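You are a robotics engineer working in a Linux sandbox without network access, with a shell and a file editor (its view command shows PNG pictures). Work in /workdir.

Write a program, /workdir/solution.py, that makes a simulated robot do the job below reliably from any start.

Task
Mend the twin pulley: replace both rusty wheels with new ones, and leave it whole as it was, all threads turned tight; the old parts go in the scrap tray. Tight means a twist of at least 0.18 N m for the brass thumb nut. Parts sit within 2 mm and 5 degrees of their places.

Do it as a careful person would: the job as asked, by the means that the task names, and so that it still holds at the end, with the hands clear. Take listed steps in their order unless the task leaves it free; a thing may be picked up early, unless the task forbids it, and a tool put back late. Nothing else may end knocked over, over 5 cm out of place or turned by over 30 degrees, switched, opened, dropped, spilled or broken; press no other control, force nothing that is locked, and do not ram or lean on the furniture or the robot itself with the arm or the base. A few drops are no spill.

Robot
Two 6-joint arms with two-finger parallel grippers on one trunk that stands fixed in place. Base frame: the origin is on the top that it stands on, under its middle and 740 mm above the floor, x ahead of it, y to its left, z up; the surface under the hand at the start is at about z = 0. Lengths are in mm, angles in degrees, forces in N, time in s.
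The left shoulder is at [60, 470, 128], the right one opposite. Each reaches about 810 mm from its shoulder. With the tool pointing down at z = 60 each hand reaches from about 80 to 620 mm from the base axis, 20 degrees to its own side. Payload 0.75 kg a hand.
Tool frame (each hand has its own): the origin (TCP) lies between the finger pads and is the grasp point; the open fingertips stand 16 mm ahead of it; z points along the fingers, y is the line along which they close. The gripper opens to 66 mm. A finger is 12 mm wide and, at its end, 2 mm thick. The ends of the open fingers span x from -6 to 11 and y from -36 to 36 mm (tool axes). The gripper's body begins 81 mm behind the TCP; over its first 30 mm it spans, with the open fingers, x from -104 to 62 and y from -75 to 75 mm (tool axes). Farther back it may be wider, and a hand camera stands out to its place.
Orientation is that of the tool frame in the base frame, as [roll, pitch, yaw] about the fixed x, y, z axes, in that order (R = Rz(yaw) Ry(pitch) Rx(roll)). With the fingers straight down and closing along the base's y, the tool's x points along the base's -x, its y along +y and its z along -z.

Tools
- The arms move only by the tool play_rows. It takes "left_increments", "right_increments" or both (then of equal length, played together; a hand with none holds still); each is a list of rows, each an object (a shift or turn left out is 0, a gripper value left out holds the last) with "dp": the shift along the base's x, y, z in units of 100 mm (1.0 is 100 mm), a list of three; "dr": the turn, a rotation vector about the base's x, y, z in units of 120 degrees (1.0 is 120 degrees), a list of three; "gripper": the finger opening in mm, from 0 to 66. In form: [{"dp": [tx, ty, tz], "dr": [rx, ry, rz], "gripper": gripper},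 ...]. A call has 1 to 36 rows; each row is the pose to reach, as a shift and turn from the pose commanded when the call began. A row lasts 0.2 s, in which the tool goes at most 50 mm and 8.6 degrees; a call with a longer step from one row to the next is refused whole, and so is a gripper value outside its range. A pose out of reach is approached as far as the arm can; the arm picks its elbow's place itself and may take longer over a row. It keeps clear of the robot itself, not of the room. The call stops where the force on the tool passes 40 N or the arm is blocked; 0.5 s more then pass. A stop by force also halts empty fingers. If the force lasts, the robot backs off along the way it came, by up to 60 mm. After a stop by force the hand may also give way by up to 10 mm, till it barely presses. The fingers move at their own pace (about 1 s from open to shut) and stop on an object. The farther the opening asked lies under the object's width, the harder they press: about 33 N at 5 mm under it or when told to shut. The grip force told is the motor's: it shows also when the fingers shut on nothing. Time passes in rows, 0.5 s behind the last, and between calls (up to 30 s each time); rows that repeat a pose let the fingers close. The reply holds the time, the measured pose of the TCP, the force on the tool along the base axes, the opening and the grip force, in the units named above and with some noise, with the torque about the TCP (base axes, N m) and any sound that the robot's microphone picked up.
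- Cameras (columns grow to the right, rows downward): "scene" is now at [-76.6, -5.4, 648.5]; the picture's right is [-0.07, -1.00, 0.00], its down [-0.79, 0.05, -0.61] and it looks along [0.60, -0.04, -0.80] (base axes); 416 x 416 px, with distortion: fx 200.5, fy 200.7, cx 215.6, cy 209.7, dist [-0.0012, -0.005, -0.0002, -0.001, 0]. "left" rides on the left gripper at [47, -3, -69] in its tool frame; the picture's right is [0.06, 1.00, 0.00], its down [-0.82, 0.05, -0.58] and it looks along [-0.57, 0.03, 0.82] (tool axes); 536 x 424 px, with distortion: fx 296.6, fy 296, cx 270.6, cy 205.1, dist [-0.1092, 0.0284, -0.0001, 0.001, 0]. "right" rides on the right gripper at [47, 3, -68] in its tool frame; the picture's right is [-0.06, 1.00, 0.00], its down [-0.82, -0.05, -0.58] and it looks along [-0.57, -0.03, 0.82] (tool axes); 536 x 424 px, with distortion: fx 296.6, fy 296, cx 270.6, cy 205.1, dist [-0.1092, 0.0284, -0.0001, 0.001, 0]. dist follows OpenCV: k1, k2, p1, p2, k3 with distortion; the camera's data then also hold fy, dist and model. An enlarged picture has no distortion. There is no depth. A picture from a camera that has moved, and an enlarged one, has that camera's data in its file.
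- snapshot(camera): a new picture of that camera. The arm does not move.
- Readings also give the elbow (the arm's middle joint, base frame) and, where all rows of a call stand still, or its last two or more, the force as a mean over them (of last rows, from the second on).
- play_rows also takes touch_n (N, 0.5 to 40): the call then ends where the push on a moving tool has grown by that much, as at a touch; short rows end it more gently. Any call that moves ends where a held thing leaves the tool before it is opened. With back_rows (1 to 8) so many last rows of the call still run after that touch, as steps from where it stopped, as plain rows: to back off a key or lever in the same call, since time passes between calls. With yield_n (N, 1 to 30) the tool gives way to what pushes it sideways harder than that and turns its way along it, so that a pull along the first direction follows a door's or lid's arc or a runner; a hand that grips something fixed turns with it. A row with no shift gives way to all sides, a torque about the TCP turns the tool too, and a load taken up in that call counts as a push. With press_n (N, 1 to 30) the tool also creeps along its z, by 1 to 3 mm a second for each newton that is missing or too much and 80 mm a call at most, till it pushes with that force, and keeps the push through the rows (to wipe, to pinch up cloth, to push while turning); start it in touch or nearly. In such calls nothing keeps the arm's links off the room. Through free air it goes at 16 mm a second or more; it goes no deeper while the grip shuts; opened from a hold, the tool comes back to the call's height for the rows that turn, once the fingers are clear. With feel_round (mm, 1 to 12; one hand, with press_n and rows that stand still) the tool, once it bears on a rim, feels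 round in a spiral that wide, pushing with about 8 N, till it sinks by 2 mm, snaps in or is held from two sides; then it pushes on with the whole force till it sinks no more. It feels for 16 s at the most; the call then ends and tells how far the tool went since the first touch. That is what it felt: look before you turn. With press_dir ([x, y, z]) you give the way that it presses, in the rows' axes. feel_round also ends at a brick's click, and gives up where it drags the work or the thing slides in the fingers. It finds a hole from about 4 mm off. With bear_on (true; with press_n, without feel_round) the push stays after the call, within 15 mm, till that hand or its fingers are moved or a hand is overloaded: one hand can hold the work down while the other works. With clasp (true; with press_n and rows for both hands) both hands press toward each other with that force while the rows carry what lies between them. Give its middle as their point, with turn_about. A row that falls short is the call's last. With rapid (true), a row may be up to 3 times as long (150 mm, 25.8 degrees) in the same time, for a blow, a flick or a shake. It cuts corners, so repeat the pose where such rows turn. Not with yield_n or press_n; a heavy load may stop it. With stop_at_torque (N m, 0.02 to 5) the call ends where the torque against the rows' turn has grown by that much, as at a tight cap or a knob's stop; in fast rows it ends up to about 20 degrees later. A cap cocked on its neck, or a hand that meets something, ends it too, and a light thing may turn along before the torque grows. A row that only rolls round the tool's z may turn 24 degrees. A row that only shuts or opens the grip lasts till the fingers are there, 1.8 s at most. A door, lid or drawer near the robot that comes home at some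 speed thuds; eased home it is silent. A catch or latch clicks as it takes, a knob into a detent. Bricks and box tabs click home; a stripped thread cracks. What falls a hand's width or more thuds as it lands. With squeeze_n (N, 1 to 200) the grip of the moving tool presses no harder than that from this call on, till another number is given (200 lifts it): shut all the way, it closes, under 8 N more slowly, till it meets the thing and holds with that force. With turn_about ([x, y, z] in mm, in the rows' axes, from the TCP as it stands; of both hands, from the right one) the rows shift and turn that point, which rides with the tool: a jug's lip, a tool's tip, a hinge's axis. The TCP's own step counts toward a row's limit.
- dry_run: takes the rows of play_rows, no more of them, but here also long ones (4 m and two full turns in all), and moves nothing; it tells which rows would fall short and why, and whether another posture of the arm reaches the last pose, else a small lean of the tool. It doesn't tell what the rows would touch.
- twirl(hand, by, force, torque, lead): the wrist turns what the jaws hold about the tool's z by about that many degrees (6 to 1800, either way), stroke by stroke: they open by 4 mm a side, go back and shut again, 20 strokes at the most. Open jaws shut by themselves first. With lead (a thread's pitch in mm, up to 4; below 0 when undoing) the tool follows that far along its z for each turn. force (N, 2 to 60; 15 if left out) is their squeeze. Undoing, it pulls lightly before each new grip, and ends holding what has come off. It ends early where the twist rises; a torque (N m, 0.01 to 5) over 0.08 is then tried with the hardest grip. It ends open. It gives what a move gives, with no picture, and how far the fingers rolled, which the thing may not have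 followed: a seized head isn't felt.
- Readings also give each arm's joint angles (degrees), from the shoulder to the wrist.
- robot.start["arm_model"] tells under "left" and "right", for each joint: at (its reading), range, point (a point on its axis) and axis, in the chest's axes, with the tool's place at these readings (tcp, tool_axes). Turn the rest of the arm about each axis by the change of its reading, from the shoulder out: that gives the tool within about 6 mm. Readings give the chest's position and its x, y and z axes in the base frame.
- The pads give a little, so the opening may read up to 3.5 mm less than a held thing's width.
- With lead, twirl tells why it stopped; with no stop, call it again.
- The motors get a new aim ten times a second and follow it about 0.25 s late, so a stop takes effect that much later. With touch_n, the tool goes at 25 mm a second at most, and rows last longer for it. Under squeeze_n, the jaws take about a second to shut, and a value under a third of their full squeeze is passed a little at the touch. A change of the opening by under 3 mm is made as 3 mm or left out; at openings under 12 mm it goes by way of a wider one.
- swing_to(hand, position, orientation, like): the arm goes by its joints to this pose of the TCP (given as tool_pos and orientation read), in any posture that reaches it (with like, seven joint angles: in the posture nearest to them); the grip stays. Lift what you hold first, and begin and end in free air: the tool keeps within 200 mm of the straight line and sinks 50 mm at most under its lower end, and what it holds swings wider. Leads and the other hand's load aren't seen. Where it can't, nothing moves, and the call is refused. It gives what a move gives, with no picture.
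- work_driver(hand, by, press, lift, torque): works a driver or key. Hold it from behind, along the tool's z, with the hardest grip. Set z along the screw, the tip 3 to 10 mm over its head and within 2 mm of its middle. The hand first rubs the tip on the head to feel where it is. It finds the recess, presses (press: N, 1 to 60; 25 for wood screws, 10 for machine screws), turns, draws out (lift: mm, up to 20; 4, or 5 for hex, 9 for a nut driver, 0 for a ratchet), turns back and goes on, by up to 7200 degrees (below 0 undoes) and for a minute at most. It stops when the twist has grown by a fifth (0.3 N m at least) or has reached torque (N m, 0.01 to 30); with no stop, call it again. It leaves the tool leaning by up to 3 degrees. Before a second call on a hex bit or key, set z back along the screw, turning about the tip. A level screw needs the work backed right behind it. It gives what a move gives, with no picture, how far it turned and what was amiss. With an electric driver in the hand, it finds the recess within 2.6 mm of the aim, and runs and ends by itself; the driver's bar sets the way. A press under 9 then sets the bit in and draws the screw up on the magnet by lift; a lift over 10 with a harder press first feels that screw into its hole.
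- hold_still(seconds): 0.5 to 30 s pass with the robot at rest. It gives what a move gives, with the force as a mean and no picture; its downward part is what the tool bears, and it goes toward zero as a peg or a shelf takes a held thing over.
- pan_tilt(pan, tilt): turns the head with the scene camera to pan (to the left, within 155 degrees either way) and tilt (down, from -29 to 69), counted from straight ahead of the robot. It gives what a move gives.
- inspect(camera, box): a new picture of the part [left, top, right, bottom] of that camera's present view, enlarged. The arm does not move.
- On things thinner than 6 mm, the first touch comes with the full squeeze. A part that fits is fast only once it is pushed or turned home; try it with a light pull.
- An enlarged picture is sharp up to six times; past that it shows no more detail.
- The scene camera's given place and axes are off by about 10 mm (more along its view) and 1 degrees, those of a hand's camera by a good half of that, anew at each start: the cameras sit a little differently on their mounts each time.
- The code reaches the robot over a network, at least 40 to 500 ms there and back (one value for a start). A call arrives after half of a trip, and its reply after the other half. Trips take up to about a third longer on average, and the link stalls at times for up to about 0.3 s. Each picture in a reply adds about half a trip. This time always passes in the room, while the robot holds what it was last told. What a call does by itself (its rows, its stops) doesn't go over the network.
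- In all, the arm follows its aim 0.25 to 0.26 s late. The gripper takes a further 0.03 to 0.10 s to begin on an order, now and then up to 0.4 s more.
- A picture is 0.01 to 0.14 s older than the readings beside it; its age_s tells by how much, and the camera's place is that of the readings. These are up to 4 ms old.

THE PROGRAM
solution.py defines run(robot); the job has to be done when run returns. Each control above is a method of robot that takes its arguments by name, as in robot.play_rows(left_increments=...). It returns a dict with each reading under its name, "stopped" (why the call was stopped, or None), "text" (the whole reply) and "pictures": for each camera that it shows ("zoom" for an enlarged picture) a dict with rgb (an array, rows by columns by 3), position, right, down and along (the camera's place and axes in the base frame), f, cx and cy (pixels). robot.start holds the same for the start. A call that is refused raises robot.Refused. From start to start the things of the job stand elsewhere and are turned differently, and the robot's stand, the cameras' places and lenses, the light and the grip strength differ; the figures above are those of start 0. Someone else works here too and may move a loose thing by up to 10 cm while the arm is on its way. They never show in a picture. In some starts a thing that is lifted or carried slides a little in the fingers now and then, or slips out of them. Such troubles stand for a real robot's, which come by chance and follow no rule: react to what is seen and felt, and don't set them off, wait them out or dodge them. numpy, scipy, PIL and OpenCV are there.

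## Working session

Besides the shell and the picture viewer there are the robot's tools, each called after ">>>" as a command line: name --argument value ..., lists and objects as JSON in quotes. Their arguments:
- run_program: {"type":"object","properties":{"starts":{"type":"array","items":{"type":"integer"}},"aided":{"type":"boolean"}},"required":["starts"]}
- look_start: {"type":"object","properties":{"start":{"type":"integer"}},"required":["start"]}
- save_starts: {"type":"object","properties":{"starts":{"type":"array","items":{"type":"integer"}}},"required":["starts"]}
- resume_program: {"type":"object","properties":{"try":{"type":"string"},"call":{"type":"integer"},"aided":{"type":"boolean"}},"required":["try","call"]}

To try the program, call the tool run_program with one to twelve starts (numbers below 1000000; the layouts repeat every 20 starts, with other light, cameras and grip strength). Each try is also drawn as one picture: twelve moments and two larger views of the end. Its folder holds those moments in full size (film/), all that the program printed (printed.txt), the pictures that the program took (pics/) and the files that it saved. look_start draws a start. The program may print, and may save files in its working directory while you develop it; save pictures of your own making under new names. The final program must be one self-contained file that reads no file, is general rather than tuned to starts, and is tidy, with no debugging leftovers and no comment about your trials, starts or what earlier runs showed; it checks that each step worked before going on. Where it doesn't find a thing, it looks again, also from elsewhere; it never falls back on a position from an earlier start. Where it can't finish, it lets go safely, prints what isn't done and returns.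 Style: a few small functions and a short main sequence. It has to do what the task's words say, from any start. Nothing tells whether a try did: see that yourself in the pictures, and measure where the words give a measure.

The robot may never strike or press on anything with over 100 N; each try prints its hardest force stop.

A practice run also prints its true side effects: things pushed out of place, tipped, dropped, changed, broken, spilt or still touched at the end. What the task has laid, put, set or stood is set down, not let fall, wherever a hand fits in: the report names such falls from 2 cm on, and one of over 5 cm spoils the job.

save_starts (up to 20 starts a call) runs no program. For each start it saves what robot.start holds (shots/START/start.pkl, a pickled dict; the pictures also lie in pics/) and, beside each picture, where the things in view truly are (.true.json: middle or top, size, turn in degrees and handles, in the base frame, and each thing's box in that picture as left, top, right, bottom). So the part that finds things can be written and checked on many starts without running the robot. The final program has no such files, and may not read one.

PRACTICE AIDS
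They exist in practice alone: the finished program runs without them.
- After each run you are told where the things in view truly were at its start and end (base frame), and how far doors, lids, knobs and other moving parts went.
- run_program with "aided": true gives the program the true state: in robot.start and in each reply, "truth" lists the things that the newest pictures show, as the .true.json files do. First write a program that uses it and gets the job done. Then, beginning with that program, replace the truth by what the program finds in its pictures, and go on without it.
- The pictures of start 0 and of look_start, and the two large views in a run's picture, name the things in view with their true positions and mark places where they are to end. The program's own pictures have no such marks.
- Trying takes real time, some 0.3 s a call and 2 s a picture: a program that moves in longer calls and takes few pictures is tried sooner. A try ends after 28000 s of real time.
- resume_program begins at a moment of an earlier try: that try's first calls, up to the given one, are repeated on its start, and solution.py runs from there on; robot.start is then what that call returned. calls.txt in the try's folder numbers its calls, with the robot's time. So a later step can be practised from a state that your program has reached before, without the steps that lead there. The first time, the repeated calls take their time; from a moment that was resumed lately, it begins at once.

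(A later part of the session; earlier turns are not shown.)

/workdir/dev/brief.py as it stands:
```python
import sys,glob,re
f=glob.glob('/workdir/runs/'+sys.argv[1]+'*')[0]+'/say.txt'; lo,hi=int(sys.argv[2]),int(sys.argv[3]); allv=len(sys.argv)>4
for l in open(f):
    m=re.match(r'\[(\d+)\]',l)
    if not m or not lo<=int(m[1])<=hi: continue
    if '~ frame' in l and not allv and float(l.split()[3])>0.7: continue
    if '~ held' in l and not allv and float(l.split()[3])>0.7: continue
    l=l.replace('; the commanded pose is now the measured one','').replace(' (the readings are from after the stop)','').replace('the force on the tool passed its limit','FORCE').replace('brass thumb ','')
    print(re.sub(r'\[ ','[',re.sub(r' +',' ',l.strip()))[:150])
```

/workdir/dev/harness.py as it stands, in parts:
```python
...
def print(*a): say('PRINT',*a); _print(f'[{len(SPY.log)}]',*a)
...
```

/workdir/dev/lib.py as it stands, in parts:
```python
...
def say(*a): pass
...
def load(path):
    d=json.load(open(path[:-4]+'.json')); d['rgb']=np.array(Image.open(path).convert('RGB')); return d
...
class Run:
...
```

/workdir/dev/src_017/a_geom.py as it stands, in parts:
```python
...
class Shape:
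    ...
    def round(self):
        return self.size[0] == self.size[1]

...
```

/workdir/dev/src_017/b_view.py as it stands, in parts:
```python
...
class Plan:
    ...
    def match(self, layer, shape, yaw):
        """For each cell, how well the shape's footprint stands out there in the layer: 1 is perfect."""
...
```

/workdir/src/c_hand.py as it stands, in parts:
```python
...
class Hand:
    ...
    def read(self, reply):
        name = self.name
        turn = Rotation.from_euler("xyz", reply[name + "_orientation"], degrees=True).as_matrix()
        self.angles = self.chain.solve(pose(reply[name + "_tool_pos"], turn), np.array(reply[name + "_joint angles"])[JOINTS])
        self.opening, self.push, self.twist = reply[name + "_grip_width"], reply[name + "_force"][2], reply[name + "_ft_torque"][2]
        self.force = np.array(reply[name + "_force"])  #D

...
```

>>> run_program --starts '[121,122,124,125,128,129,131,132,133,134,135,136]' --aided true

```text
start 121: the program ran to its end; ended at 809 s after 557 calls; force stops 0; side effects: none; picture: runs/018_start121/film.png
truly, at the start (base frame, mm): new wheel middle [301.0, -316.0, 6.0], turned 97.0 degrees; new wheel middle [221.0, -215.0, 6.0], turned 111.0 degrees; pulley cover plate middle [290.0, 20.0, 53.0], turned -90.0 degrees; brass thumb nut middle [290.0, 20.0, 64.0], turned -90.0 degrees; rusty wheel middle [290.0, 60.0, 34.0], turned -90.0 degrees; rusty wheel middle [290.0, -20.0, 34.0], turned -90.0 degrees; scrap tray top [280.0, 330.0, 4.0], turned -90.0 degrees; leaflet middle [569.0, -46.0, 133.0], turned -91.0 degrees; scrap tray middle [280.0, 330.0, 14.0], turned -90.0 degrees
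truly, at the end (base frame, mm): new wheel middle [290.0, -20.0, 34.0], turned 158.0 degrees; new wheel middle [290.0, 60.0, 34.0], turned 80.0 degrees; pulley cover plate middle [290.0, 20.0, 53.0], turned -90.0 degrees; brass thumb nut middle [290.0, 20.0, 63.0], turned -35.0 degrees; rusty wheel middle [277.0, 371.0, 10.0], turned -91.0 degrees; rusty wheel middle [275.0, 298.0, 10.0], turned -90.0 degrees; scrap tray top [275.0, 330.0, 4.0], turned -91.0 degrees; scrap tray middle [275.0, 330.0, 14.0], turned -91.0 degrees
[555] the brass thumb nut is tightened with 0.37 N m

start 122: the program ran to its end; ended at 877 s after 613 calls; force stops 0; side effects: none; picture: runs/018_start122/film.png
truly, at the start (base frame, mm): new wheel middle [295.0, -340.0, 6.0], turned -172.0 degrees; new wheel middle [226.0, -261.0, 6.0], turned 148.0 degrees; pulley cover plate middle [240.0, -30.0, 53.0], turned -90.0 degrees; brass thumb nut middle [240.0, -30.0, 64.0], turned -90.0 degrees; rusty wheel middle [240.0, 10.0, 34.0], turned -90.0 degrees; rusty wheel middle [240.0, -70.0, 34.0], turned -90.0 degrees; scrap tray top [230.0, 280.0, 4.0], turned -90.0 degrees; leaflet middle [515.0, -62.0, 133.0], turned -74.0 degrees; scrap tray middle [230.0, 280.0, 14.0], turned -90.0 degrees
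truly, at the end (base frame, mm): new wheel middle [240.0, -70.0, 34.0], turned -109.0 degrees; steel collar middle [240.0, 10.0, 44.0], turned -89.0 degrees; new wheel middle [240.0, 10.0, 34.0], turned -171.0 degrees; steel collar middle [240.0, -70.0, 44.0], turned -89.0 degrees; pulley cover plate middle [240.0, -30.0, 53.0], turned -90.0 degrees; brass thumb nut middle [240.0, -30.0, 63.0], turned -8.0 degrees; rusty wheel middle [231.0, 311.0, 10.0], turned -91.0 degrees; rusty wheel middle [230.0, 230.0, 10.0], turned -152.0 degrees; scrap tray top [230.0, 280.0, 4.0], turned -91.0 degrees; scrap tray middle [230.0, 280.0, 14.0], turned -91.0 degrees
[611] the brass thumb nut is tightened with 0.36 N m

start 124: the program ran to its end; ended at 888 s after 611 calls; force stops 0; side effects: none; picture: runs/018_start124/film.png
truly, at the start (base frame, mm): new wheel middle [405.0, -347.0, 6.0], turned -100.0 degrees; new wheel middle [141.0, -304.0, 6.0], turned 153.0 degrees; pulley cover plate middle [340.0, -30.0, 53.0], turned -90.0 degrees; brass thumb nut middle [340.0, -30.0, 64.0], turned -90.0 degrees; rusty wheel middle [340.0, 10.0, 34.0], turned -90.0 degrees; rusty wheel middle [340.0, -70.0, 34.0], turned -90.0 degrees; scrap tray top [330.0, 280.0, 4.0], turned -90.0 degrees; leaflet middle [592.0, -55.0, 133.0], turned -107.0 degrees; scrap tray middle [330.0, 280.0, 14.0], turned -90.0 degrees
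truly, at the end (base frame, mm): new wheel middle [340.0, -70.0, 34.0], turned -17.0 degrees; steel collar middle [340.0, 10.0, 44.0], turned -85.0 degrees; new wheel middle [340.0, 10.0, 34.0], turned 179.0 degrees; steel collar middle [340.0, -70.0, 44.0], turned -77.0 degrees; pulley cover plate middle [340.0, -30.0, 53.0], turned -91.0 degrees; brass thumb nut middle [340.0, -30.0, 63.0], turned -46.0 degrees; rusty wheel middle [332.0, 319.0, 10.0], turned -86.0 degrees; rusty wheel middle [332.0, 237.0, 10.0], turned -151.0 degrees; scrap tray top [334.0, 280.0, 4.0], turned -89.0 degrees; scrap tray middle [334.0, 280.0, 14.0], turned -89.0 degrees
[265] the new wheel is no longer under the hand
[609] the brass thumb nut is tightened with 0.33 N m

start 125: the program ran to its end; ended at 695 s after 558 calls; force stops 0; side effects: none; picture: runs/018_start125/film.png
truly, at the start (base frame, mm): new wheel middle [189.0, -32.0, 6.0], turned 54.0 degrees; new wheel middle [295.0, -272.0, 6.0], turned -42.0 degrees; pulley cover plate middle [290.0, 20.0, 53.0], turned -90.0 degrees; brass thumb nut middle [290.0, 20.0, 64.0], turned -90.0 degrees; rusty wheel middle [290.0, 60.0, 34.0], turned -90.0 degrees; rusty wheel middle [290.0, -20.0, 34.0], turned -90.0 degrees; scrap tray top [280.0, 330.0, 4.0], turned -90.0 degrees; scrap tray middle [280.0, 330.0, 14.0], turned -90.0 degrees; leaflet middle [541.0, 55.0, 133.0], turned -83.0 degrees
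truly, at the end (base frame, mm): new wheel middle [290.0, 60.0, 34.0], turned 16.0 degrees; new wheel middle [290.0, -20.0, 34.0], turned 14.0 degrees; pulley cover plate middle [290.0, 20.0, 53.0], turned -90.0 degrees; brass thumb nut middle [290.0, 20.0, 63.0], turned -39.0 degrees; rusty wheel middle [287.0, 368.0, 10.0], turned -89.0 degrees; rusty wheel middle [288.0, 286.0, 10.0], turned -92.0 degrees; scrap tray top [285.0, 331.0, 4.0], turned -92.0 degrees; scrap tray middle [285.0, 331.0, 14.0], turned -92.0 degrees
[556] the brass thumb nut is tightened with 0.35 N m

start 128: the program ran to its end; ended at 788 s after 584 calls; force stops 0; side effects: none; picture: runs/018_start128/film.png
truly, at the start (base frame, mm): new wheel middle [127.0, -79.0, 6.0], turned -118.0 degrees; new wheel middle [205.0, -298.0, 6.0], turned -138.0 degrees; pulley cover plate middle [240.0, -80.0, 53.0], turned -90.0 degrees; brass thumb nut middle [240.0, -80.0, 64.0], turned -90.0 degrees; rusty wheel middle [240.0, -40.0, 34.0], turned -90.0 degrees; rusty wheel middle [240.0, -120.0, 34.0], turned -90.0 degrees; scrap tray top [230.0, 230.0, 4.0], turned -90.0 degrees; leaflet middle [531.0, -79.0, 133.0], turned -102.0 degrees; scrap tray middle [230.0, 230.0, 14.0], turned -90.0 degrees
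truly, at the end (base frame, mm): new wheel middle [240.0, -40.0, 34.0], turned -106.0 degrees; steel collar middle [240.0, -40.0, 44.0], turned -102.0 degrees; new wheel middle [240.0, -120.0, 34.0], turned -98.0 degrees; steel collar middle [240.0, -120.0, 44.0], turned -91.0 degrees; pulley cover plate middle [240.0, -80.0, 53.0], turned -90.0 degrees; brass thumb nut middle [240.0, -80.0, 63.0], turned -42.0 degrees; rusty wheel middle [225.0, 273.0, 10.0], turned -89.0 degrees; rusty wheel middle [226.0, 195.0, 10.0], turned -110.0 degrees; scrap tray top [228.0, 230.0, 4.0], turned -90.0 degrees; scrap tray middle [228.0, 230.0, 14.0], turned -90.0 degrees
[582] the brass thumb nut is tightened with 0.34 N m

start 129: the program ran to its end; ended at 5049 s after 3889 calls; force stops 0; side effects: none; picture: runs/018_start129/film.png
truly, at the start (base frame, mm): new wheel middle [328.0, -219.0, 6.0], turned 74.0 degrees; new wheel middle [260.0, -307.0, 6.0], turned 51.0 degrees; pulley cover plate middle [340.0, -30.0, 53.0], turned -90.0 degrees; brass thumb nut middle [340.0, -30.0, 64.0], turned -90.0 degrees; rusty wheel middle [340.0, 10.0, 34.0], turned -90.0 degrees; rusty wheel middle [340.0, -70.0, 34.0], turned -90.0 degrees; scrap tray top [330.0, 280.0, 4.0], turned -90.0 degrees; leaflet middle [601.0, -37.0, 133.0], turned -100.0 degrees; scrap tray middle [330.0, 280.0, 14.0], turned -90.0 degrees
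truly, at the end (base frame, mm): new wheel middle [340.0, 10.0, 34.0], turned 123.0 degrees; steel collar middle [340.0, 10.0, 44.0], turned -92.0 degrees; new wheel middle [340.0, -70.0, 34.0], turned 103.0 degrees; steel collar middle [340.0, -70.0, 44.0], turned -93.0 degrees; pulley cover plate middle [340.0, -30.0, 53.0], turned -90.0 degrees; brass thumb nut middle [340.0, -30.0, 64.0], turned -45.0 degrees; rusty wheel middle [335.0, 322.0, 10.0], turned -89.0 degrees; rusty wheel middle [333.0, 243.0, 10.0], turned 166.0 degrees; scrap tray top [333.0, 280.0, 4.0], turned -91.0 degrees; scrap tray middle [333.0, 280.0, 14.0], turned -91.0 degrees
[221] the rusty wheel is no longer under the hand
[431] the brass thumb nut slipped in the right hand
[1039] the brass thumb nut does not get tight
[1610] the brass thumb nut does not get tight
[2180] the brass thumb nut does not get tight
[2745] the brass thumb nut does not get tight
[3315] the brass thumb nut does not get tight
[3887] the brass thumb nut does not get tight
[3889] not done: screw on brass thumb nut

start 131: the program ran to its end; ended at 563 s after 486 calls; force stops 0; side effects: sp nut on the floor; picture: runs/018_start131/film.png
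truly, at the start (base frame, mm): new wheel middle [303.0, -362.0, 6.0], turned -44.0 degrees; new wheel middle [302.0, -506.0, 6.0], turned 41.0 degrees; pulley cover plate middle [240.0, -80.0, 53.0], turned -90.0 degrees; brass thumb nut middle [240.0, -80.0, 64.0], turned -90.0 degrees; rusty wheel middle [240.0, -40.0, 34.0], turned -90.0 degrees; rusty wheel middle [240.0, -120.0, 34.0], turned -90.0 degrees; scrap tray top [230.0, 230.0, 4.0], turned -90.0 degrees; scrap tray middle [230.0, 230.0, 14.0], turned -90.0 degrees
truly, at the end (base frame, mm): new wheel middle [240.0, -40.0, 34.0], turned 22.0 degrees; new wheel middle [240.0, -120.0, 34.0], turned 139.0 degrees; steel collar middle [240.0, -120.0, 44.0], turned -105.0 degrees; pulley cover plate middle [240.0, -80.0, 53.0], turned -90.0 degrees; brass thumb nut middle [4444.0, 2342.0, -725.0], turned 0.0 degrees; rusty wheel middle [233.0, 270.0, 10.0], turned -84.0 degrees; rusty wheel middle [231.0, 190.0, 10.0], turned -112.0 degrees; scrap tray top [233.0, 230.0, 4.0], turned -91.0 degrees; scrap tray middle [233.0, 230.0, 14.0], turned -91.0 degrees
[427] the brass thumb nut slipped in the right hand
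[456] the brass thumb nut is nowhere to be seen
[485] the brass thumb nut is nowhere to be seen
[486] not done: screw on brass thumb nut

start 132: the program ran to its end; ended at 876 s after 619 calls; force stops 0; side effects: none; picture: runs/018_start132/film.png
truly, at the start (base frame, mm): new wheel middle [101.0, -112.0, 6.0], turned -149.0 degrees; new wheel middle [273.0, -162.0, 6.0], turned 130.0 degrees; pulley cover plate middle [340.0, 20.0, 53.0], turned -90.0 degrees; brass thumb nut middle [340.0, 20.0, 64.0], turned -90.0 degrees; rusty wheel middle [340.0, 60.0, 34.0], turned -90.0 degrees; rusty wheel middle [340.0, -20.0, 34.0], turned -90.0 degrees; scrap tray top [330.0, 330.0, 4.0], turned -90.0 degrees; scrap tray middle [330.0, 330.0, 14.0], turned -90.0 degrees; leaflet middle [601.0, 4.0, 133.0], turned -87.0 degrees
truly, at the end (base frame, mm): new wheel middle [340.0, 60.0, 34.0], turned -176.0 degrees; new wheel middle [340.0, -20.0, 34.0], turned 166.0 degrees; steel collar middle [340.0, -20.0, 44.0], turned -92.0 degrees; pulley cover plate middle [340.0, 20.0, 53.0], turned -90.0 degrees; brass thumb nut middle [340.0, 20.0, 63.0], turned -31.0 degrees; rusty wheel middle [328.0, 372.0, 10.0], turned -89.0 degrees; rusty wheel middle [327.0, 291.0, 10.0], turned -132.0 degrees; scrap tray top [327.0, 330.0, 4.0], turned -89.0 degrees; scrap tray middle [327.0, 330.0, 14.0], turned -89.0 degrees
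[320] the new wheel is no longer under the hand
[617] the brass thumb nut is tightened with 0.33 N m

start 133: the program ran to its end; ended at 768 s after 577 calls; force stops 0; side effects: none; picture: runs/018_start133/film.png
truly, at the start (base frame, mm): new wheel middle [273.0, -211.0, 6.0], turned -171.0 degrees; new wheel middle [102.0, -84.0, 6.0], turned 1.0 degrees; pulley cover plate middle [240.0, -30.0, 53.0], turned -90.0 degrees; brass thumb nut middle [240.0, -30.0, 64.0], turned -90.0 degrees; rusty wheel middle [240.0, 10.0, 34.0], turned -90.0 degrees; rusty wheel middle [240.0, -70.0, 34.0], turned -90.0 degrees; scrap tray top [230.0, 280.0, 4.0], turned -90.0 degrees; leaflet middle [492.0, -27.0, 133.0], turned -101.0 degrees; scrap tray middle [230.0, 280.0, 14.0], turned -90.0 degrees
truly, at the end (base frame, mm): new wheel middle [240.0, -70.0, 34.0], turned -132.0 degrees; steel collar middle [240.0, 10.0, 44.0], turned -91.0 degrees; new wheel middle [240.0, 10.0, 34.0], turned 77.0 degrees; steel collar middle [240.0, -70.0, 44.0], turned -120.0 degrees; pulley cover plate middle [240.0, -30.0, 53.0], turned -90.0 degrees; brass thumb nut middle [240.0, -30.0, 63.0], turned -35.0 degrees; rusty wheel middle [232.0, 320.0, 10.0], turned -90.0 degrees; rusty wheel middle [229.0, 239.0, 10.0], turned -131.0 degrees; scrap tray top [229.0, 280.0, 4.0], turned -90.0 degrees; scrap tray middle [229.0, 280.0, 14.0], turned -90.0 degrees
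[575] the brass thumb nut is tightened with 0.33 N m

start 134: the program ran to its end; ended at 855 s after 576 calls; force stops 0; side effects: none; picture: runs/018_start134/film.png
truly, at the start (base frame, mm): new wheel middle [427.0, -78.0, 6.0], turned -41.0 degrees; new wheel middle [357.0, -310.0, 6.0], turned 60.0 degrees; pulley cover plate middle [290.0, -30.0, 53.0], turned -90.0 degrees; brass thumb nut middle [290.0, -30.0, 64.0], turned -90.0 degrees; rusty wheel middle [290.0, 10.0, 34.0], turned -90.0 degrees; rusty wheel middle [290.0, -70.0, 34.0], turned -90.0 degrees; scrap tray top [280.0, 280.0, 4.0], turned -90.0 degrees; leaflet middle [600.0, 42.0, 133.0], turned -84.0 degrees; scrap tray middle [280.0, 280.0, 14.0], turned -90.0 degrees
truly, at the end (base frame, mm): new wheel middle [290.0, 10.0, 34.0], turned -11.0 degrees; steel collar middle [290.0, 10.0, 44.0], turned -90.0 degrees; new wheel middle [290.0, -70.0, 34.0], turned 121.0 degrees; steel collar middle [290.0, -70.0, 44.0], turned -88.0 degrees; pulley cover plate middle [290.0, -30.0, 53.0], turned -90.0 degrees; brass thumb nut middle [290.0, -30.0, 63.0], turned -37.0 degrees; rusty wheel middle [281.0, 320.0, 10.0], turned -91.0 degrees; rusty wheel middle [277.0, 241.0, 10.0], turned -132.0 degrees; scrap tray top [284.0, 280.0, 4.0], turned -91.0 degrees; scrap tray middle [284.0, 280.0, 14.0], turned -91.0 degrees
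[574] the brass thumb nut is tightened with 0.38 N m

start 135: the program ran to its end; ended at 710 s after 566 calls; force stops 0; side effects: none; picture: runs/018_start135/film.png
truly, at the start (base frame, mm): new wheel middle [185.0, -152.0, 6.0], turned 162.0 degrees; new wheel middle [152.0, 28.0, 6.0], turned -16.0 degrees; pulley cover plate middle [290.0, 20.0, 53.0], turned -90.0 degrees; brass thumb nut middle [290.0, 20.0, 64.0], turned -90.0 degrees; rusty wheel middle [290.0, 60.0, 34.0], turned -90.0 degrees; rusty wheel middle [290.0, -20.0, 34.0], turned -90.0 degrees; scrap tray top [280.0, 330.0, 4.0], turned -90.0 degrees; leaflet middle [543.0, -63.0, 133.0], turned -88.0 degrees; scrap tray middle [280.0, 330.0, 14.0], turned -90.0 degrees
truly, at the end (base frame, mm): new wheel middle [290.0, -20.0, 34.0], turned -178.0 degrees; new wheel middle [290.0, 60.0, 34.0], turned -25.0 degrees; pulley cover plate middle [290.0, 20.0, 53.0], turned -90.0 degrees; brass thumb nut middle [290.0, 20.0, 63.0], turned -40.0 degrees; rusty wheel middle [272.0, 372.0, 10.0], turned -93.0 degrees; rusty wheel middle [271.0, 292.0, 10.0], turned -90.0 degrees; scrap tray top [274.0, 330.0, 4.0], turned -90.0 degrees; scrap tray middle [274.0, 330.0, 14.0], turned -90.0 degrees
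[564] the brass thumb nut is tightened with 0.33 N m

start 136: the program ran to its end; ended at 791 s after 564 calls; force stops 0; side effects: none; picture: runs/018_start136/film.png
truly, at the start (base frame, mm): new wheel middle [237.0, -496.0, 6.0], turned 118.0 degrees; new wheel middle [127.0, -296.0, 6.0], turned -162.0 degrees; pulley cover plate middle [140.0, -80.0, 53.0], turned -90.0 degrees; brass thumb nut middle [140.0, -80.0, 64.0], turned -90.0 degrees; rusty wheel middle [140.0, -40.0, 34.0], turned -90.0 degrees; rusty wheel middle [140.0, -120.0, 34.0], turned -90.0 degrees; scrap tray top [130.0, 230.0, 4.0], turned -90.0 degrees; leaflet middle [374.0, -108.0, 133.0], turned -89.0 degrees
truly, at the end (base frame, mm): new wheel middle [140.0, -120.0, 34.0], turned -142.0 degrees; steel collar middle [140.0, -40.0, 44.0], turned -90.0 degrees; new wheel middle [140.0, -40.0, 34.0], turned -142.0 degrees; steel collar middle [140.0, -120.0, 44.0], turned -93.0 degrees; pulley cover plate middle [140.0, -80.0, 53.0], turned -90.0 degrees; brass thumb nut middle [140.0, -80.0, 63.0], turned -37.0 degrees; rusty wheel middle [129.0, 269.0, 10.0], turned -89.0 degrees; rusty wheel middle [134.0, 190.0, 10.0], turned -103.0 degrees; scrap tray top [128.0, 231.0, 4.0], turned -89.0 degrees; scrap tray middle [128.0, 231.0, 14.0], turned -89.0 degrees; leaflet middle [390.0, -87.0, 133.0], turned -85.0 degrees
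[562] the brass thumb nut is tightened with 0.34 N m
```

```bash
cd /workdir && cat dev/raw.py dev/lib.py; python3 dev/brief.py 018_start129 410 520; echo ------; python3 dev/brief.py 018_start131 405 432
```

```text
exec(open('/workdir/dev/lib.py').read())
np.set_printoptions(precision=1)
R=Run(sys.argv[1])
for a,b in zip(sys.argv[2::2],sys.argv[3::2]):
  for i in range(int(a),int(b)+1):
    n,k,r=R.log[i-1]
    if n!='play_rows': print(i,n,{a:b for a,b in k.items() if a!='camera'}, r.get('text','')[-0:0]); continue
    h='left' if 'left_increments' in k else 'right'; rows=k[h+'_increments']
    print(i,h[0],len(rows),'dp',np.array(rows[-1]['dp'])*100,'dr',np.array(rows[-1]['dr'])*120,'g',rows[0].get('gripper',''),'->',r[h+'_tool_pos'],r[h+'_orientation'][:2],'F',r[h+'_force'],'Tz',r[h+'_ft_torque'][2],'w',r[h+'_grip_width'],(r['stopped'] or '')[:40])
  print()
import json,pickle,sys,glob,os
from PIL import Image, ImageDraw
for _f in sorted(glob.glob('/workdir/src/[a-z]_*.py')): exec(open(_f).read())
def say(*a): pass
def trace(*a): pass
np.set_printoptions(precision=2,suppress=True,linewidth=200)
def load(path):
    d=json.load(open(path[:-4]+'.json')); d['rgb']=np.array(Image.open(path).convert('RGB')); return d
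def overlay(v,items,scale=2,gamma=0.6,box=None,text=''):
    im=Image.fromarray((255*(v.rgb/255)**gamma).astype(np.uint8)); im=im.resize((int(im.width*scale),int(im.height*scale)),Image.BICUBIC); d=ImageDraw.Draw(im); r=1 if scale>=2 else .6
    for pts,T,c in items:
        for u,w in v.project(apply(T,pts[:,:3])):
            u,w=(u+.5)*scale-.5,(w+.5)*scale-.5; d.ellipse([u-r,w-r,u+r,w+r],fill=c)
    if box is not None: im=im.crop([b*scale for b in box])
    ImageDraw.Draw(im).text((3,3),text,fill=(255,255,0)); return im
def sheet(ims,out,cols=2):
    w=max(i.width for i in ims);h=max(i.height for i in ims); W=Image.new('RGB',(w*cols,h*((len(ims)+cols-1)//cols)))
    for k,im in enumerate(ims): W.paste(im,((k%cols)*w,(k//cols)*h))
    W.save(out)
class Run:
    def __init__(s,d):
        s.dir=glob.glob('/workdir/runs/'+d+'*')[0]; s.__dict__.update(pickle.load(open(s.dir+'/log.pkl','rb')))
        files=sorted([f for f in glob.glob(s.dir+'/pics/*.png') if not os.path.basename(f).startswith('000_')],key=lambda f:int(os.path.basename(f).split('_')[0]))
        s.pics=dict(zip([i+1 for i,(n,k,r) in enumerate(s.log) if n in('snapshot','inspect')],files))
    def view(s,c): return View(load(s.pics[c]))
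    def show(s,c,**k):
        v=s.view(c); N=[n for n in s.notes if n['call']==c and (n['what']!='setup' or k.pop('setup',0))]
        return overlay(v,[(v.visible(globals()[n['shape']],n['T'],()),n['T'],(0,255,0) if 'FRAME' in n['shape'] else (255,0,255)) for n in N],text=f"{c} "+' '.join(f"{n['what']} {n['agree']:.2f}" for n in N),**k)
[412] felt 1.03 [-1.5 -2.5 7.2]
[414] slid [-0.1 -0.2 0.7] 0.61 [-0.2 -2.2 0.8]
[417] ~ measure cover plate 0.89 [-0.1 -0. 0.1] [0.1 -0.1 0.1]
[420] ~ spot nut 1.00 [-1.1 -0.6 1.3] [0. -0. 0.]
[423] ~ spot nut 0.86 [1. 0.3 -0.5] [-0. 0. -0.]
[425] ~ spot nut 0.92 [0.3 0.5 -0.4] [0.6 0.4 -0. ]
[425] line [0.3 0.6] 6.85 0.13
[428] take nut 28.40 [-1.6 -1. 17.1] [-1.9 0.5 3. ]
[430] stopped stopped in row 10 (right hand): the held thing left the tool []
[431] PRINT the nut slipped in the right hand
[433] ~ spot nut lost nothing
[437] ~ spot nut 0.85 [0.4 -1.5 -1.9] [0.2 0.2 0. ]
[437] seen [167.8 -82.5 -1.9] 0.30 [([165.0, -81.0, 7.0], 180)]
[439] ~ spot nut 0.80 [-0.7 -0.5 -0.5] [2. 2.7 0. ]
[439] seen [168.6 -82.1 -2.4] 3.39 [([165.0, -81.0, 7.0], 180)]
[441] ~ spot nut 0.77 [-0. 0.1 -0. ] [1.1 2.8 0. ]
[441] seen [168.6 -82.2 -2.4] 3.00 [([165.0, -81.0, 7.0], 180)]
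[444] ~ spot nut 0.76 [1.2 -0.8 0.2] [0.9 -0.5 0. ]
[444] seen [167.6 -81.2 -2.2] 1.09 [([165.0, -81.0, 7.0], 180)]
[446] ~ spot nut 0.75 [0.4 -0.7 -0.6] [0.3 -1.7 -0. ]
[446] seen [167.4 -80.5 -2.8] 1.70 [([165.0, -81.0, 7.0], 180)]
[446] line [-1.4 3.5] 6.88 0.79
[448] ~ spot nut 0.71 [-0.1 0.4 0.4] [1. -1.4 -0. ]
[448] seen [167.4 -80.9 -2.5] 1.69 [([165.0, -81.0, 7.0], 180)]
[448] line [-1. -0.2] 6.03 0.95
[450] felt 2.13 [-0.1 -0.3 7.4]
[452] take nut 28.10 [1.4 1. 20.8] [0.9 -0.9 4.5]
[455] ~ held 0.68 [0.2 -0.1 -0.7] [0.2 0.4 -0. ]
[457] ~ held 0.62 [0.4 0. -0.4] [0. -0.5 -0. ]
[457] line [-1.3 -0.3] 7.57 0.56
[459] ~ held 0.67 [0.2 0. -0.2] [-0. -0.4 -0. ]
[459] line [0.3 0.5] 2.36 1.04
[461] ~ held 0.62 [-0. 0.1 -1.7] [0.2 3.2 0. ]
[461] enter [-1.4 -1.5 -5.8] [-0.6 -0.4 0.8]
[461] held [0.7 -0. 23.9] 3.36 1.93
[468] ~ held 0.63 [0.1 0.2 -0. ] [0.2 -0.2 0. ]
[468] pulled 61.86 [0.2 1.1 -1.7]
[475] ~ measure nut 0.62 [0.1 -0.1 -8. ] [1.5 1.2 0. ]
[475] nut height 55.52 [([340.0, -30.0, 64.0], 180)]
[477] line [-1.9 -0.5] 9.78 0.34
[479] line [-0.4 -1.9] 8.29 0.43
[481] line [-0.4 0.4] 5.85 0.70
[484] take nut 28.80 [1.3 -0.8 19.5] [-0.4 -2.1 1.2]
[485] twist 12 -0.01 28.80 [110.0]
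[486] twist 24 -0.04 28.80 [98.0]
[487] twist 36 0.02 28.80 [85.0]
[488] twist 48 -0.04 28.80 [73.0]
[489] twist 60 -0.04 28.80 [61.0]
[490] twist 72 -0.04 28.80 [49.0]
[491] twist 84 -0.01 28.80 [37.0]
[492] twist 96 -0.01 28.80 [25.0]
[493] twist 108 -0.04 28.80 [13.0]
[494] twist 120 -0.04 28.80 [1.0]
[495] twist 132 -0.03 28.80 [-11.0]
[496] twist 144 -0.05 28.80 [-23.0]
[497] twist 156 -0.06 28.80 [-35.0]
[498] twist 168 -0.05 28.80 [-47.0]
[499] twist 180 -0.03 28.80 [-59.0]
[500] twist 192 0.00 28.80 [-71.0]
[501] twist 204 -0.03 28.80 [-83.0]
[502] twist 216 0.01 28.80 [-95.0]
[503] twist 228 -0.01 28.80 [-107.0]
[504] twist 240 -0.04 28.80 [-119.0]
[505] twist 252 -0.09 28.80 [-131.0]
[506] twist 264 0.00 28.80 [-143.0]
[507] twist 276 0.03 28.80 [-155.0]
[508] twist 288 -0.01 28.80 [-167.0]
[509] twist 300 0.00 28.80 [-179.0]
[510] twist 312 0.01 28.80 [169.0]
[511] twist 324 -0.02 28.80 [157.0]
[515] ~ measure nut 0.93 [0. -0. -3.5] [-0. 0.2 0. ]
[515] nut height 52.06 [([340.0, -30.0, 64.0], 180)]
[517] line [-1.8 0.4] 11.11 0.37
[519] line [-0.7 -0.3] 7.61 0.52
------
[409] slid [0.7 -0.2 0.1] 0.21 [-0.4 -0.8 6.5]
[412] ~ measure cover plate 0.83 [-0. -0. -0.] [0.1 -0.4 0. ]
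[415] ~ spot nut 0.91 [-1. 1.8 0.8] [-0. 0. 0.]
[418] ~ spot nut 0.96 [0.7 -0.4 -0.6] [0.2 0.5 -0. ]
[420] ~ spot nut 0.99 [0.2 -0. -0.1] [0.3 0.7 -0. ]
[420] line [1.1 -0.1] 8.20 0.23
[424] take nut 28.10 [-3.5 -0.2 18.2] [0. 0.2 2.2]
[426] stopped stopped in row 10 (right hand): the held thing left the tool []
[427] SOUND heard: thud, thud
[427] PRINT the nut slipped in the right hand
[429] ~ spot nut lost nothing
```

```bash
cd /workdir && python3 dev/raw.py 018_start129 424 432; python3 dev/raw.py 018_start131 419 428; python3 - <<'EOF'
exec(open('/workdir/dev/lib.py').read())
for run,c in (('018_start129',430),('018_start131',426)):
    R=Run(run)
    for i in (c-1,c):
        n,k,r=R.log[i-1]; rows=k['right_increments']
        print(run,i,{a:b for a,b in k.items() if 'incr' not in a}); 
        for row in rows: print('   ',np.round(np.array(row['dp'])*100,1),np.round(np.array(row['dr'])*120,1))
        print(r['text'][:600])
    print([(t['centre'],t['tilt']) for t in R.log[c-1][2].get('truth',[]) if 'nut' in t['name']])
EOF
grep -h "take nut" runs/018*/say.txt | awk '{print $4}' | sort | uniq -c
```

```text
424 r 4 dp [  3.1   2.9 -20.4] dr [ 1.2 -0.6  0. ] g  -> [242.6, -135.6, 27.3] [179.3, 0.8] F [1.4, 0.8, 0.9] Tz -0.05 w 46.8 
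425 snapshot {} 
426 r 2 dp [-0.6 -1.  -4.2] dr [-0.6  0.3  0. ] g  -> [242.3, -136.5, 22.0] [179.3, 0.4] F [-0.5, 0.0, 0.1] Tz -0.02 w 46.8 
427 r 2 dp [-0.4 -0.6 -2.5] dr [-0.3  0.2  0. ] g  -> [241.6, -137.8, 19.2] [179.4, -0.2] F [-0.7, 0.4, 0.6] Tz -0.02 w 46.8 
428 r 1 dp [0. 0. 0.] dr [0. 0. 0.] g 0.0 -> [240.5, -137.9, 17.8] [179.2, -0.4] F [-1.9, 0.5, 3.0] Tz -0.01 w 28.4 
429 r 7 dp [  1.7   4.2 104.6] dr [ 1.6 -0.7 -0.2] g  -> [242.8, -136.2, 110.9] [179.1, -0.2] F [0.3, 0.0, -1.9] Tz 0.03 w 28.4 
430 r 14 dp [100.  105.1  -7.7] dr [ -0.7  -4.9 157.8] g  -> [312.0, -61.0, 109.1] [179.6, 0.8] F [-0.1, 0.6, 0.2] Tz -0.01 w 0.0 stopped in row 10 (right hand): the held
431 r 5 dp [0. 0. 0.] dr [0. 0. 0.] g  -> [311.9, -61.1, 109.1] [179.6, 0.8] F [0.6, 0.9, -0.3] Tz 0.0 w 0.0 
432 r 14 dp [-31.5 -31.6  30.6] dr [  -2.2   -0.1 -170. ] g 47.0 -> [281.7, -90.4, 136.6] [-177.1, -2.0] F [1.7, 3.0, 0.0] Tz 0.02 w 47.2 

419 r 4 dp [  3.6   2.2 -18.5] dr [ 1.2 -0.4 -1.2] g  -> [138.6, -148.1, 26.5] [179.7, 1.1] F [1.0, 0.5, 1.3] Tz 0.06 w 46.6 
420 snapshot {} 
421 r 2 dp [-0.3 -1.1 -3.5] dr [-0.6  0.2  0. ] g  -> [138.5, -149.5, 22.9] [179.7, 0.8] F [0.1, -0.3, 0.4] Tz -0.01 w 46.6 
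422 r 2 dp [-0.3 -1.  -3. ] dr [-0.5  0.1  0. ] g  -> [138.1, -150.8, 20.2] [179.6, 0.3] F [0.3, 0.4, 0.9] Tz 0.04 w 46.6 
423 r 2 dp [-0.2 -0.7 -2.2] dr [-0.4  0.1 -0. ] g  -> [138.0, -152.9, 18.1] [179.6, -0.2] F [-0.1, 0.3, 1.6] Tz 0.0 w 46.6 
424 r 1 dp [0. 0. 0.] dr [0. 0. 0.] g 0.0 -> [137.8, -154.3, 17.3] [179.5, -0.7] F [0.0, 0.2, 2.2] Tz 0.0 w 28.1 
425 r 7 dp [  0.1   3.1 103.4] dr [ 1.6 -0.2  0.3] g  -> [137.6, -154.4, 110.3] [179.4, -0.6] F [-0.5, -0.4, -2.3] Tz -0.01 w 28.1 
426 r 14 dp [105.6  75.3  -6.4] dr [  0.4  -3.7 145.7] g  -> [217.6, -96.7, 109.0] [-179.9, 0.5] F [-1.0, -3.0, -0.2] Tz -0.03 w 0.0 stopped in row 10 (right hand): the held
427 r 5 dp [0. 0. 0.] dr [0. 0. 0.] g  -> [217.6, -96.5, 109.0] [-179.8, 0.5] F [0.5, -0.5, -0.4] Tz -0.01 w 0.0 
428 r 16 dp [-39.  -26.   28.3] dr [  1.9   0.  168.8] g 47.0 -> [181.5, -121.9, 136.1] [-177.7, -1.9] F [0.7, 2.7, 0.6] Tz 0.02 w 47.0 

018_start129 429 {'rapid': True}
    [ 3.   5.8 14.9] [ 1.6 -0.8 -0.1]
    [ 2.8  5.6 28.5] [ 1.6 -0.8 -0.1]
    [ 2.5  5.3 47.1] [ 1.6 -0.8 -0.1]
    [ 2.3  4.9 67.3] [ 1.6 -0.8 -0.2]
    [ 2.   4.6 85.8] [ 1.6 -0.7 -0.2]
    [ 1.8  4.3 99.4] [ 1.6 -0.7 -0.2]
    [  1.7   4.2 104.6] [ 1.6 -0.7 -0.2]
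t: 590.9
left_tool_pos: [278.3, 435.3, 279.5]
left_orientation: [-179.4, 4.5, 179.4]
left_force: [-0.4, -0.8, -0.1]
left_ft_torque: [-0.03, 0.0, -0.01]
left_grip_width: 38.9
left_gripper_force: 0.1
left_joint angles: [9.0, -28.1, 0.0, 107.0, 0.0, 96.7, 8.4]
left_elbow: [-28.0, 484.1, 421.0]
right_tool_pos: [242.8, -136.2, 110.9]
right_orientation: [179.1, -0.2, -124.2]
right_force: [0.3, 0.0, -1.9]
right_ft_torque: [0.02, -0.02, 0.03]
right_grip_width: 28.4
right_gripper_force: 33.2
right_joint angles: [60.8, 8.0, 0.0, 102.7, 1.0, 69.4, 4.7]
right_elbow: [108.9, -382.0, 417.0]
right joints all
018_start129 430 {'rapid': True}
    [ 2.6  2.  -8.4] [-1.   0.5  2.8]
    [ 6.7  6.3 -8.3] [-1.1  0.3  9.1]
    [12.9 12.9 -8.3] [-1.1 -0.  18.9]
    [20.8 21.3 -8.2] [-1.1 -0.4 31.5]
    [30.1 31.1 -8.2] [-1.1 -0.9 46.1]
    [40.2 41.8 -8.1] [-1.1 -1.5 62.1]
    [50.7 52.9 -8. ] [-1.1 -2.  78.9]
    [61.2 64.1 -7.9] [-1.  -2.6 95.6]
    [71.3 74.8 -7.8] [ -1.   -3.2 111.7]
    [80.5 84.5 -7.8] [ -0.9  -3.7 126.5]
    [88.4 92.9 -7.7] [ -0.8  -4.2 139.2]
    [94.6 99.5 -7.7] [ -0.8  -4.5 149.1]
    [ 98.6 103.7  -7.6] [ -0.7  -4.8 155.5]
    [100.  105.1  -7.7] [ -0.7  -4.9 157.8]
t: 593.9
left_tool_pos: [278.3, 435.3, 279.5]
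left_orientation: [-179.4, 4.5, 179.4]
left_force: [-0.2, 0.1, -0.8]
left_ft_torque: [-0.01, -0.02, -0.01]
left_grip_width: 38.9
left_gripper_force: 0.1
left_joint angles: [9.0, -28.1, 0.0, 107.0, 0.0, 96.7, 8.4]
left_elbow: [-28.0, 484.1, 421.0]
right_tool_pos: [312.0, -61.0, 109.1]
right_orientation: [179.6, 0.8, -14.1]
right_force: [-0.1, 0.6, 0.2]
right_ft_torque: [0.01, 0.02, -0.01]
right_grip_width: 0.0
right_gripper_force: 24.7
right_joint angles: [58.1, 26.8, 0.0, 74.7, 0.6, 79.0, -108.0]
right_elbow: [160.0, -310.0, 369.0]
right joints all
[([165.0, -81.0, 7.0], 180)]
018_start131 425 {'rapid': True}
    [ 1.1  4.5 15. ] [ 1.5 -0.4  0. ]
    [ 1.   4.3 28.4] [ 1.5 -0.3  0.1]
    [ 0.7  4.  46.7] [ 1.5 -0.3  0.1]
    [ 0.5  3.7 66.6] [ 1.5 -0.3  0.2]
    [ 0.3  3.4 84.9] [ 1.6 -0.2  0.2]
    [ 0.2  3.2 98.2] [ 1.6 -0.2  0.3]
    [  0.1   3.1 103.4] [ 1.6 -0.2  0.3]
t: 505.7
left_tool_pos: [281.1, 435.7, 267.6]
left_orientation: [179.4, -0.9, -178.6]
left_force: [0.4, 1.3, 0.1]
left_ft_torque: [0.02, 0.01, -0.01]
left_grip_width: 65.5
left_gripper_force: 0.1
left_joint angles: [9.2, -24.5, 0.0, 106.5, -0.4, 99.0, 10.5]
left_elbow: [-9.0, 480.8, 425.9]
right_tool_pos: [137.6, -154.4, 110.3]
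right_orientation: [179.4, -0.6, -98.0]
right_force: [-0.5, -0.4, -2.3]
right_ft_torque: [0.04, 0.01, -0.01]
right_grip_width: 28.1
right_gripper_force: 32.8
right_joint angles: [75.9, -1.4, 0.0, 114.9, 0.5, 67.3, -6.4]
right_elbow: [73.1, -420.2, 429.1]
right joints al
018_start131 426 {'rapid': True}
    [ 2.5  1.  -5.5] [-0.9  0.1  2.1]
    [ 7.1  3.9 -6.7] [-1.1 -0.   8. ]
    [13.7  8.6 -6.7] [-1.1 -0.3 17. ]
    [22.1 14.7 -6.7] [-1.  -0.6 28.5]
    [31.9 21.7 -6.7] [-0.9 -0.9 42. ]
    [42.7 29.4 -6.6] [-0.8 -1.3 56.8]
    [53.8 37.4 -6.6] [-0.6 -1.7 72.3]
    [64.6 45.6 -6.6] [-0.4 -2.1 87.8]
    [75.  53.4 -6.5] [ -0.2  -2.5 102.7]
    [84.8 60.4 -6.5] [  0.   -2.9 116.4]
    [93.2 66.5 -6.5] [  0.2  -3.2 128.2]
    [99.8 71.2 -6.4] [  0.3  -3.5 137.5]
    [104.1  74.3  -6.4] [  0.4  -3.6 143.5]
    [105.6  75.3  -6.4] [  0.4  -3.7 145.7]
t: 508.1
left_tool_pos: [281.1, 435.7, 267.6]
left_orientation: [179.4, -0.9, -178.6]
left_force: [-0.3, -1.0, -0.1]
left_ft_torque: [-0.02, -0.01, 0.0]
left_grip_width: 65.5
left_gripper_force: 0.1
left_joint angles: [9.2, -24.5, 0.0, 106.5, -0.4, 99.0, 10.5]
left_elbow: [-9.0, 480.8, 425.9]
right_tool_pos: [217.6, -96.7, 109.0]
right_orientation: [-179.9, 0.5, 13.7]
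right_force: [-1.0, -3.0, -0.2]
right_ft_torque: [0.03, 0.01, -0.03]
right_grip_width: 0.0
right_gripper_force: 26.2
right_joint angles: [66.9, 12.4, 0.0, 96.9, 0.5, 70.8, -127.1]
right_elbow: [107.9, -357.1, 408.0]
right joints 
[([14.0, 112.0, 15.0], 90)]
```

```bash
cd /workdir && cat dev/show.py; for r in 121 122 124 125 128 132 133 134 135 136; do echo "== $r"; grep -n "take nut" runs/018_start$r/say.txt | awk -F: '{print $2}' | awk '{gsub(/[\[\]]/,"",$1); if ($1>380) print}' | head -1; done; grep -h "slipped" runs/01[2-7]*/say.txt | head -20; grep -c "held thing left" runs/01[2-8]*/say.txt
```

```text
exec(open('/workdir/dev/lib.py').read())
# show.py run cols scale calls...
R=Run(sys.argv[1]); sheet([R.show(int(c),scale=float(sys.argv[3])) for c in sys.argv[4:]],'/workdir/dev/m.png',int(sys.argv[2]))
== 121
== 122
== 124
== 125
== 128
== 132
== 133
== 134
== 135
== 136
[189] PRINT the new wheel slipped out of the right hand; trying again
[478] PRINT the brass thumb nut slipped out of the left hand; trying again
[296] PRINT the brass thumb nut slipped in the right hand; trying again
[298] PRINT the brass thumb nut slipped in the right hand; trying again
[273] PRINT the brass thumb nut slipped in the left hand; trying again
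[275] PRINT the brass thumb nut slipped in the left hand; trying again
[267] PRINT the brass thumb nut slipped in the right hand; trying again
[269] PRINT the brass thumb nut slipped in the right hand; trying again
[448] PRINT the cover plate slipped in the right hand
[223] PRINT the rusty wheel slipped in the left hand
[297] PRINT the rusty wheel slipped in the left hand
[170] PRINT the steel collar slipped in the right hand
[431] PRINT the steel collar slipped in the right hand
[124] PRINT the brass thumb nut slipped in the right hand
[125] PRINT the brass thumb nut slipped in the left hand
[237] PRINT the rusty wheel slipped in the left hand
[299] PRINT the new wheel slipped in the right hand
[338] PRINT the new wheel slipped in the right hand
[437] PRINT the new wheel slipped in the left hand
[568] PRINT the brass thumb nut slipped in the left hand
runs/012_start100/say.txt:1
runs/012_start101/say.txt:3
runs/013_start100/say.txt:1
runs/013_start101/say.txt:1
runs/013_start106/say.txt:0
runs/013_start110/say.txt:1
runs/015_start100/say.txt:1
runs/015_start101/say.txt:2
runs/015_start106/say.txt:0
runs/015_start110/say.txt:2
runs/016_start103/say.txt:0
runs/016_start117/say.txt:0
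runs/016_start126/say.txt:0
runs/016_start130/say.txt:0
runs/017_start104/say.txt:0
runs/017_start107/say.txt:0
runs/017_start108/say.txt:0
runs/017_start111/say.txt:0
runs/017_start112/say.txt:0
runs/017_start114/say.txt:0
runs/017_start116/say.txt:0
runs/017_start119/say.txt:0
runs/018_start121/say.txt:0
runs/018_start122/say.txt:0
runs/018_start124/say.txt:0
runs/018_start125/say.txt:0
runs/018_start128/say.txt:0
runs/018_start129/say.txt:1
runs/018_start131/say.txt:1
runs/018_start132/say.txt:0
runs/018_start133/say.txt:0
runs/018_start134/say.txt:0
runs/018_start135/say.txt:0
runs/018_start136/say.txt:0
```

```bash
cd /workdir && cat > dev/takes.py <<'EOF'
exec(open('/workdir/dev/lib.py').read())
import re
rows=[]
for pat in sys.argv[1:]:
  for d in sorted(glob.glob('/workdir/runs/'+pat+'*')):
    L=open(d+'/say.txt').read().split('\n'); N=pickle.load(open(d+'/log.pkl','rb'))['notes']
    T=[(int(m[1]),m[2],float(m[3]),np.array(m[4].split(),float)) for l in L for m in [re.match(r'\[(\d+)\] take (.*?) ([\d.]+) \[(.*?)\]',l)] if m]
    S=[int(m[1]) for l in L for m in [re.match(r'\[(\d+)\] stopped .*held thing',l)] if m]
    for i,(c,name,w,p) in enumerate(T):
        nxt=T[i+1][0] if i+1<len(T) else 1e9
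        if c>900: break
        H=[n for n in N if n['what']=='held' and c<n['call']<nxt and n['agree']>.45]
        rows.append((os.path.basename(d),c,name.split()[-1],w,p,H[0]['new'][:3,3] if H else None,any(c<s<nxt for s in S)))
np.set_printoptions(precision=1)
for r in rows:
    if r[-1]: print('SLIP',*r[:-1])
for name in('nut','plate','collar','wheel'):
    R=[r for r in rows if r[2]==name and r[5] is not None]
    a=np.array([r[4] for r in R]); b=np.array([r[5] for r in R])
    print(name,len(R),'take x pct',np.percentile(a[:,0],[0,5,25,50,75,95,100]),'held x',np.percentile(b[:,0],[0,5,25,50,75,95,100]),'held z',np.percentile(b[:,2],[0,5,50,95,100]))
print([(r[0][-3:],r[1],r[4][0],round(r[5][0],1)) for r in rows if r[2]=='nut' and r[1]>380 and r[5] is not None and r[5][0]<-0.5])
EOF
python3 dev/takes.py 015 016 018
```

```text
SLIP 015_start100 445 plate 32.8 [-24.9  -2.5  17.7] None
SLIP 015_start101 220 wheel 49.5 [ 1.8 -0.1 16.5] None
SLIP 015_start101 277 wheel 49.3 [ 0.8 -1.3 16.9] [ 0.3  0.  17. ]
SLIP 015_start110 167 collar 20.8 [ 1.2  0.2 17.5] None
SLIP 015_start110 428 collar 20.6 [ 0.5 -0.9 16.9] None
SLIP 018_start129 428 nut 28.4 [-1.6 -1.  17.1] None
SLIP 018_start131 424 nut 28.1 [-3.5 -0.2 18.2] None
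nut 75 take x pct [-2.  -1.4 -0.8  0.1  1.1  2.   3.2] held x [-2.7 -1.9 -1.  -0.2  0.8  1.6  2.5] held z [15.2 15.7 18.1 19.8 21.5]
plate 38 take x pct [-28.7 -28.1 -27.  -26.2 -25.8 -24.6 -24.2] held x [-28.5 -28.  -27.2 -26.4 -25.9 -24.4 -23.8] held z [14.5 15.4 17.2 18.9 23. ]
collar 77 take x pct [-0.6  0.2  0.9  2.1  2.9  4.1  4.7] held x [-1.7 -1.2 -0.1  0.8  1.8  2.9  4.3] held z [16.6 18.1 18.9 19.9 20.9]
wheel 97 take x pct [-2.  -0.3  1.   1.7  3.1  4.2  5.6] held x [-4.3 -0.9  1.   1.6  2.9  4.   5. ] held z [12.4 15.  17.4 18.4 19.1]
[('103', 400, np.float64(-2.0), np.float64(-2.6)), ('117', 433, np.float64(0.3), np.float64(-0.7)), ('126', 408, np.float64(-0.1), np.float64(-1.0)), ('130', 411, np.float64(-0.6), np.float64(-1.1)), ('121', 443, np.float64(-0.7), np.float64(-1.3)), ('124', 432, np.float64(-1.4), np.float64(-2.7)), ('125', 425, np.float64(-1.4), np.float64(-0.8)), ('128', 431, np.float64(-1.7), np.float64(-1.1)), ('132', 471, np.float64(0.3), np.float64(-0.7)), ('134', 428, np.float64(-1.1), np.float64(-1.0)), ('135', 426, np.float64(-0.4), np.float64(-1.7)), ('136', 427, np.float64(-1.4), np.float64(-1.5))]
```

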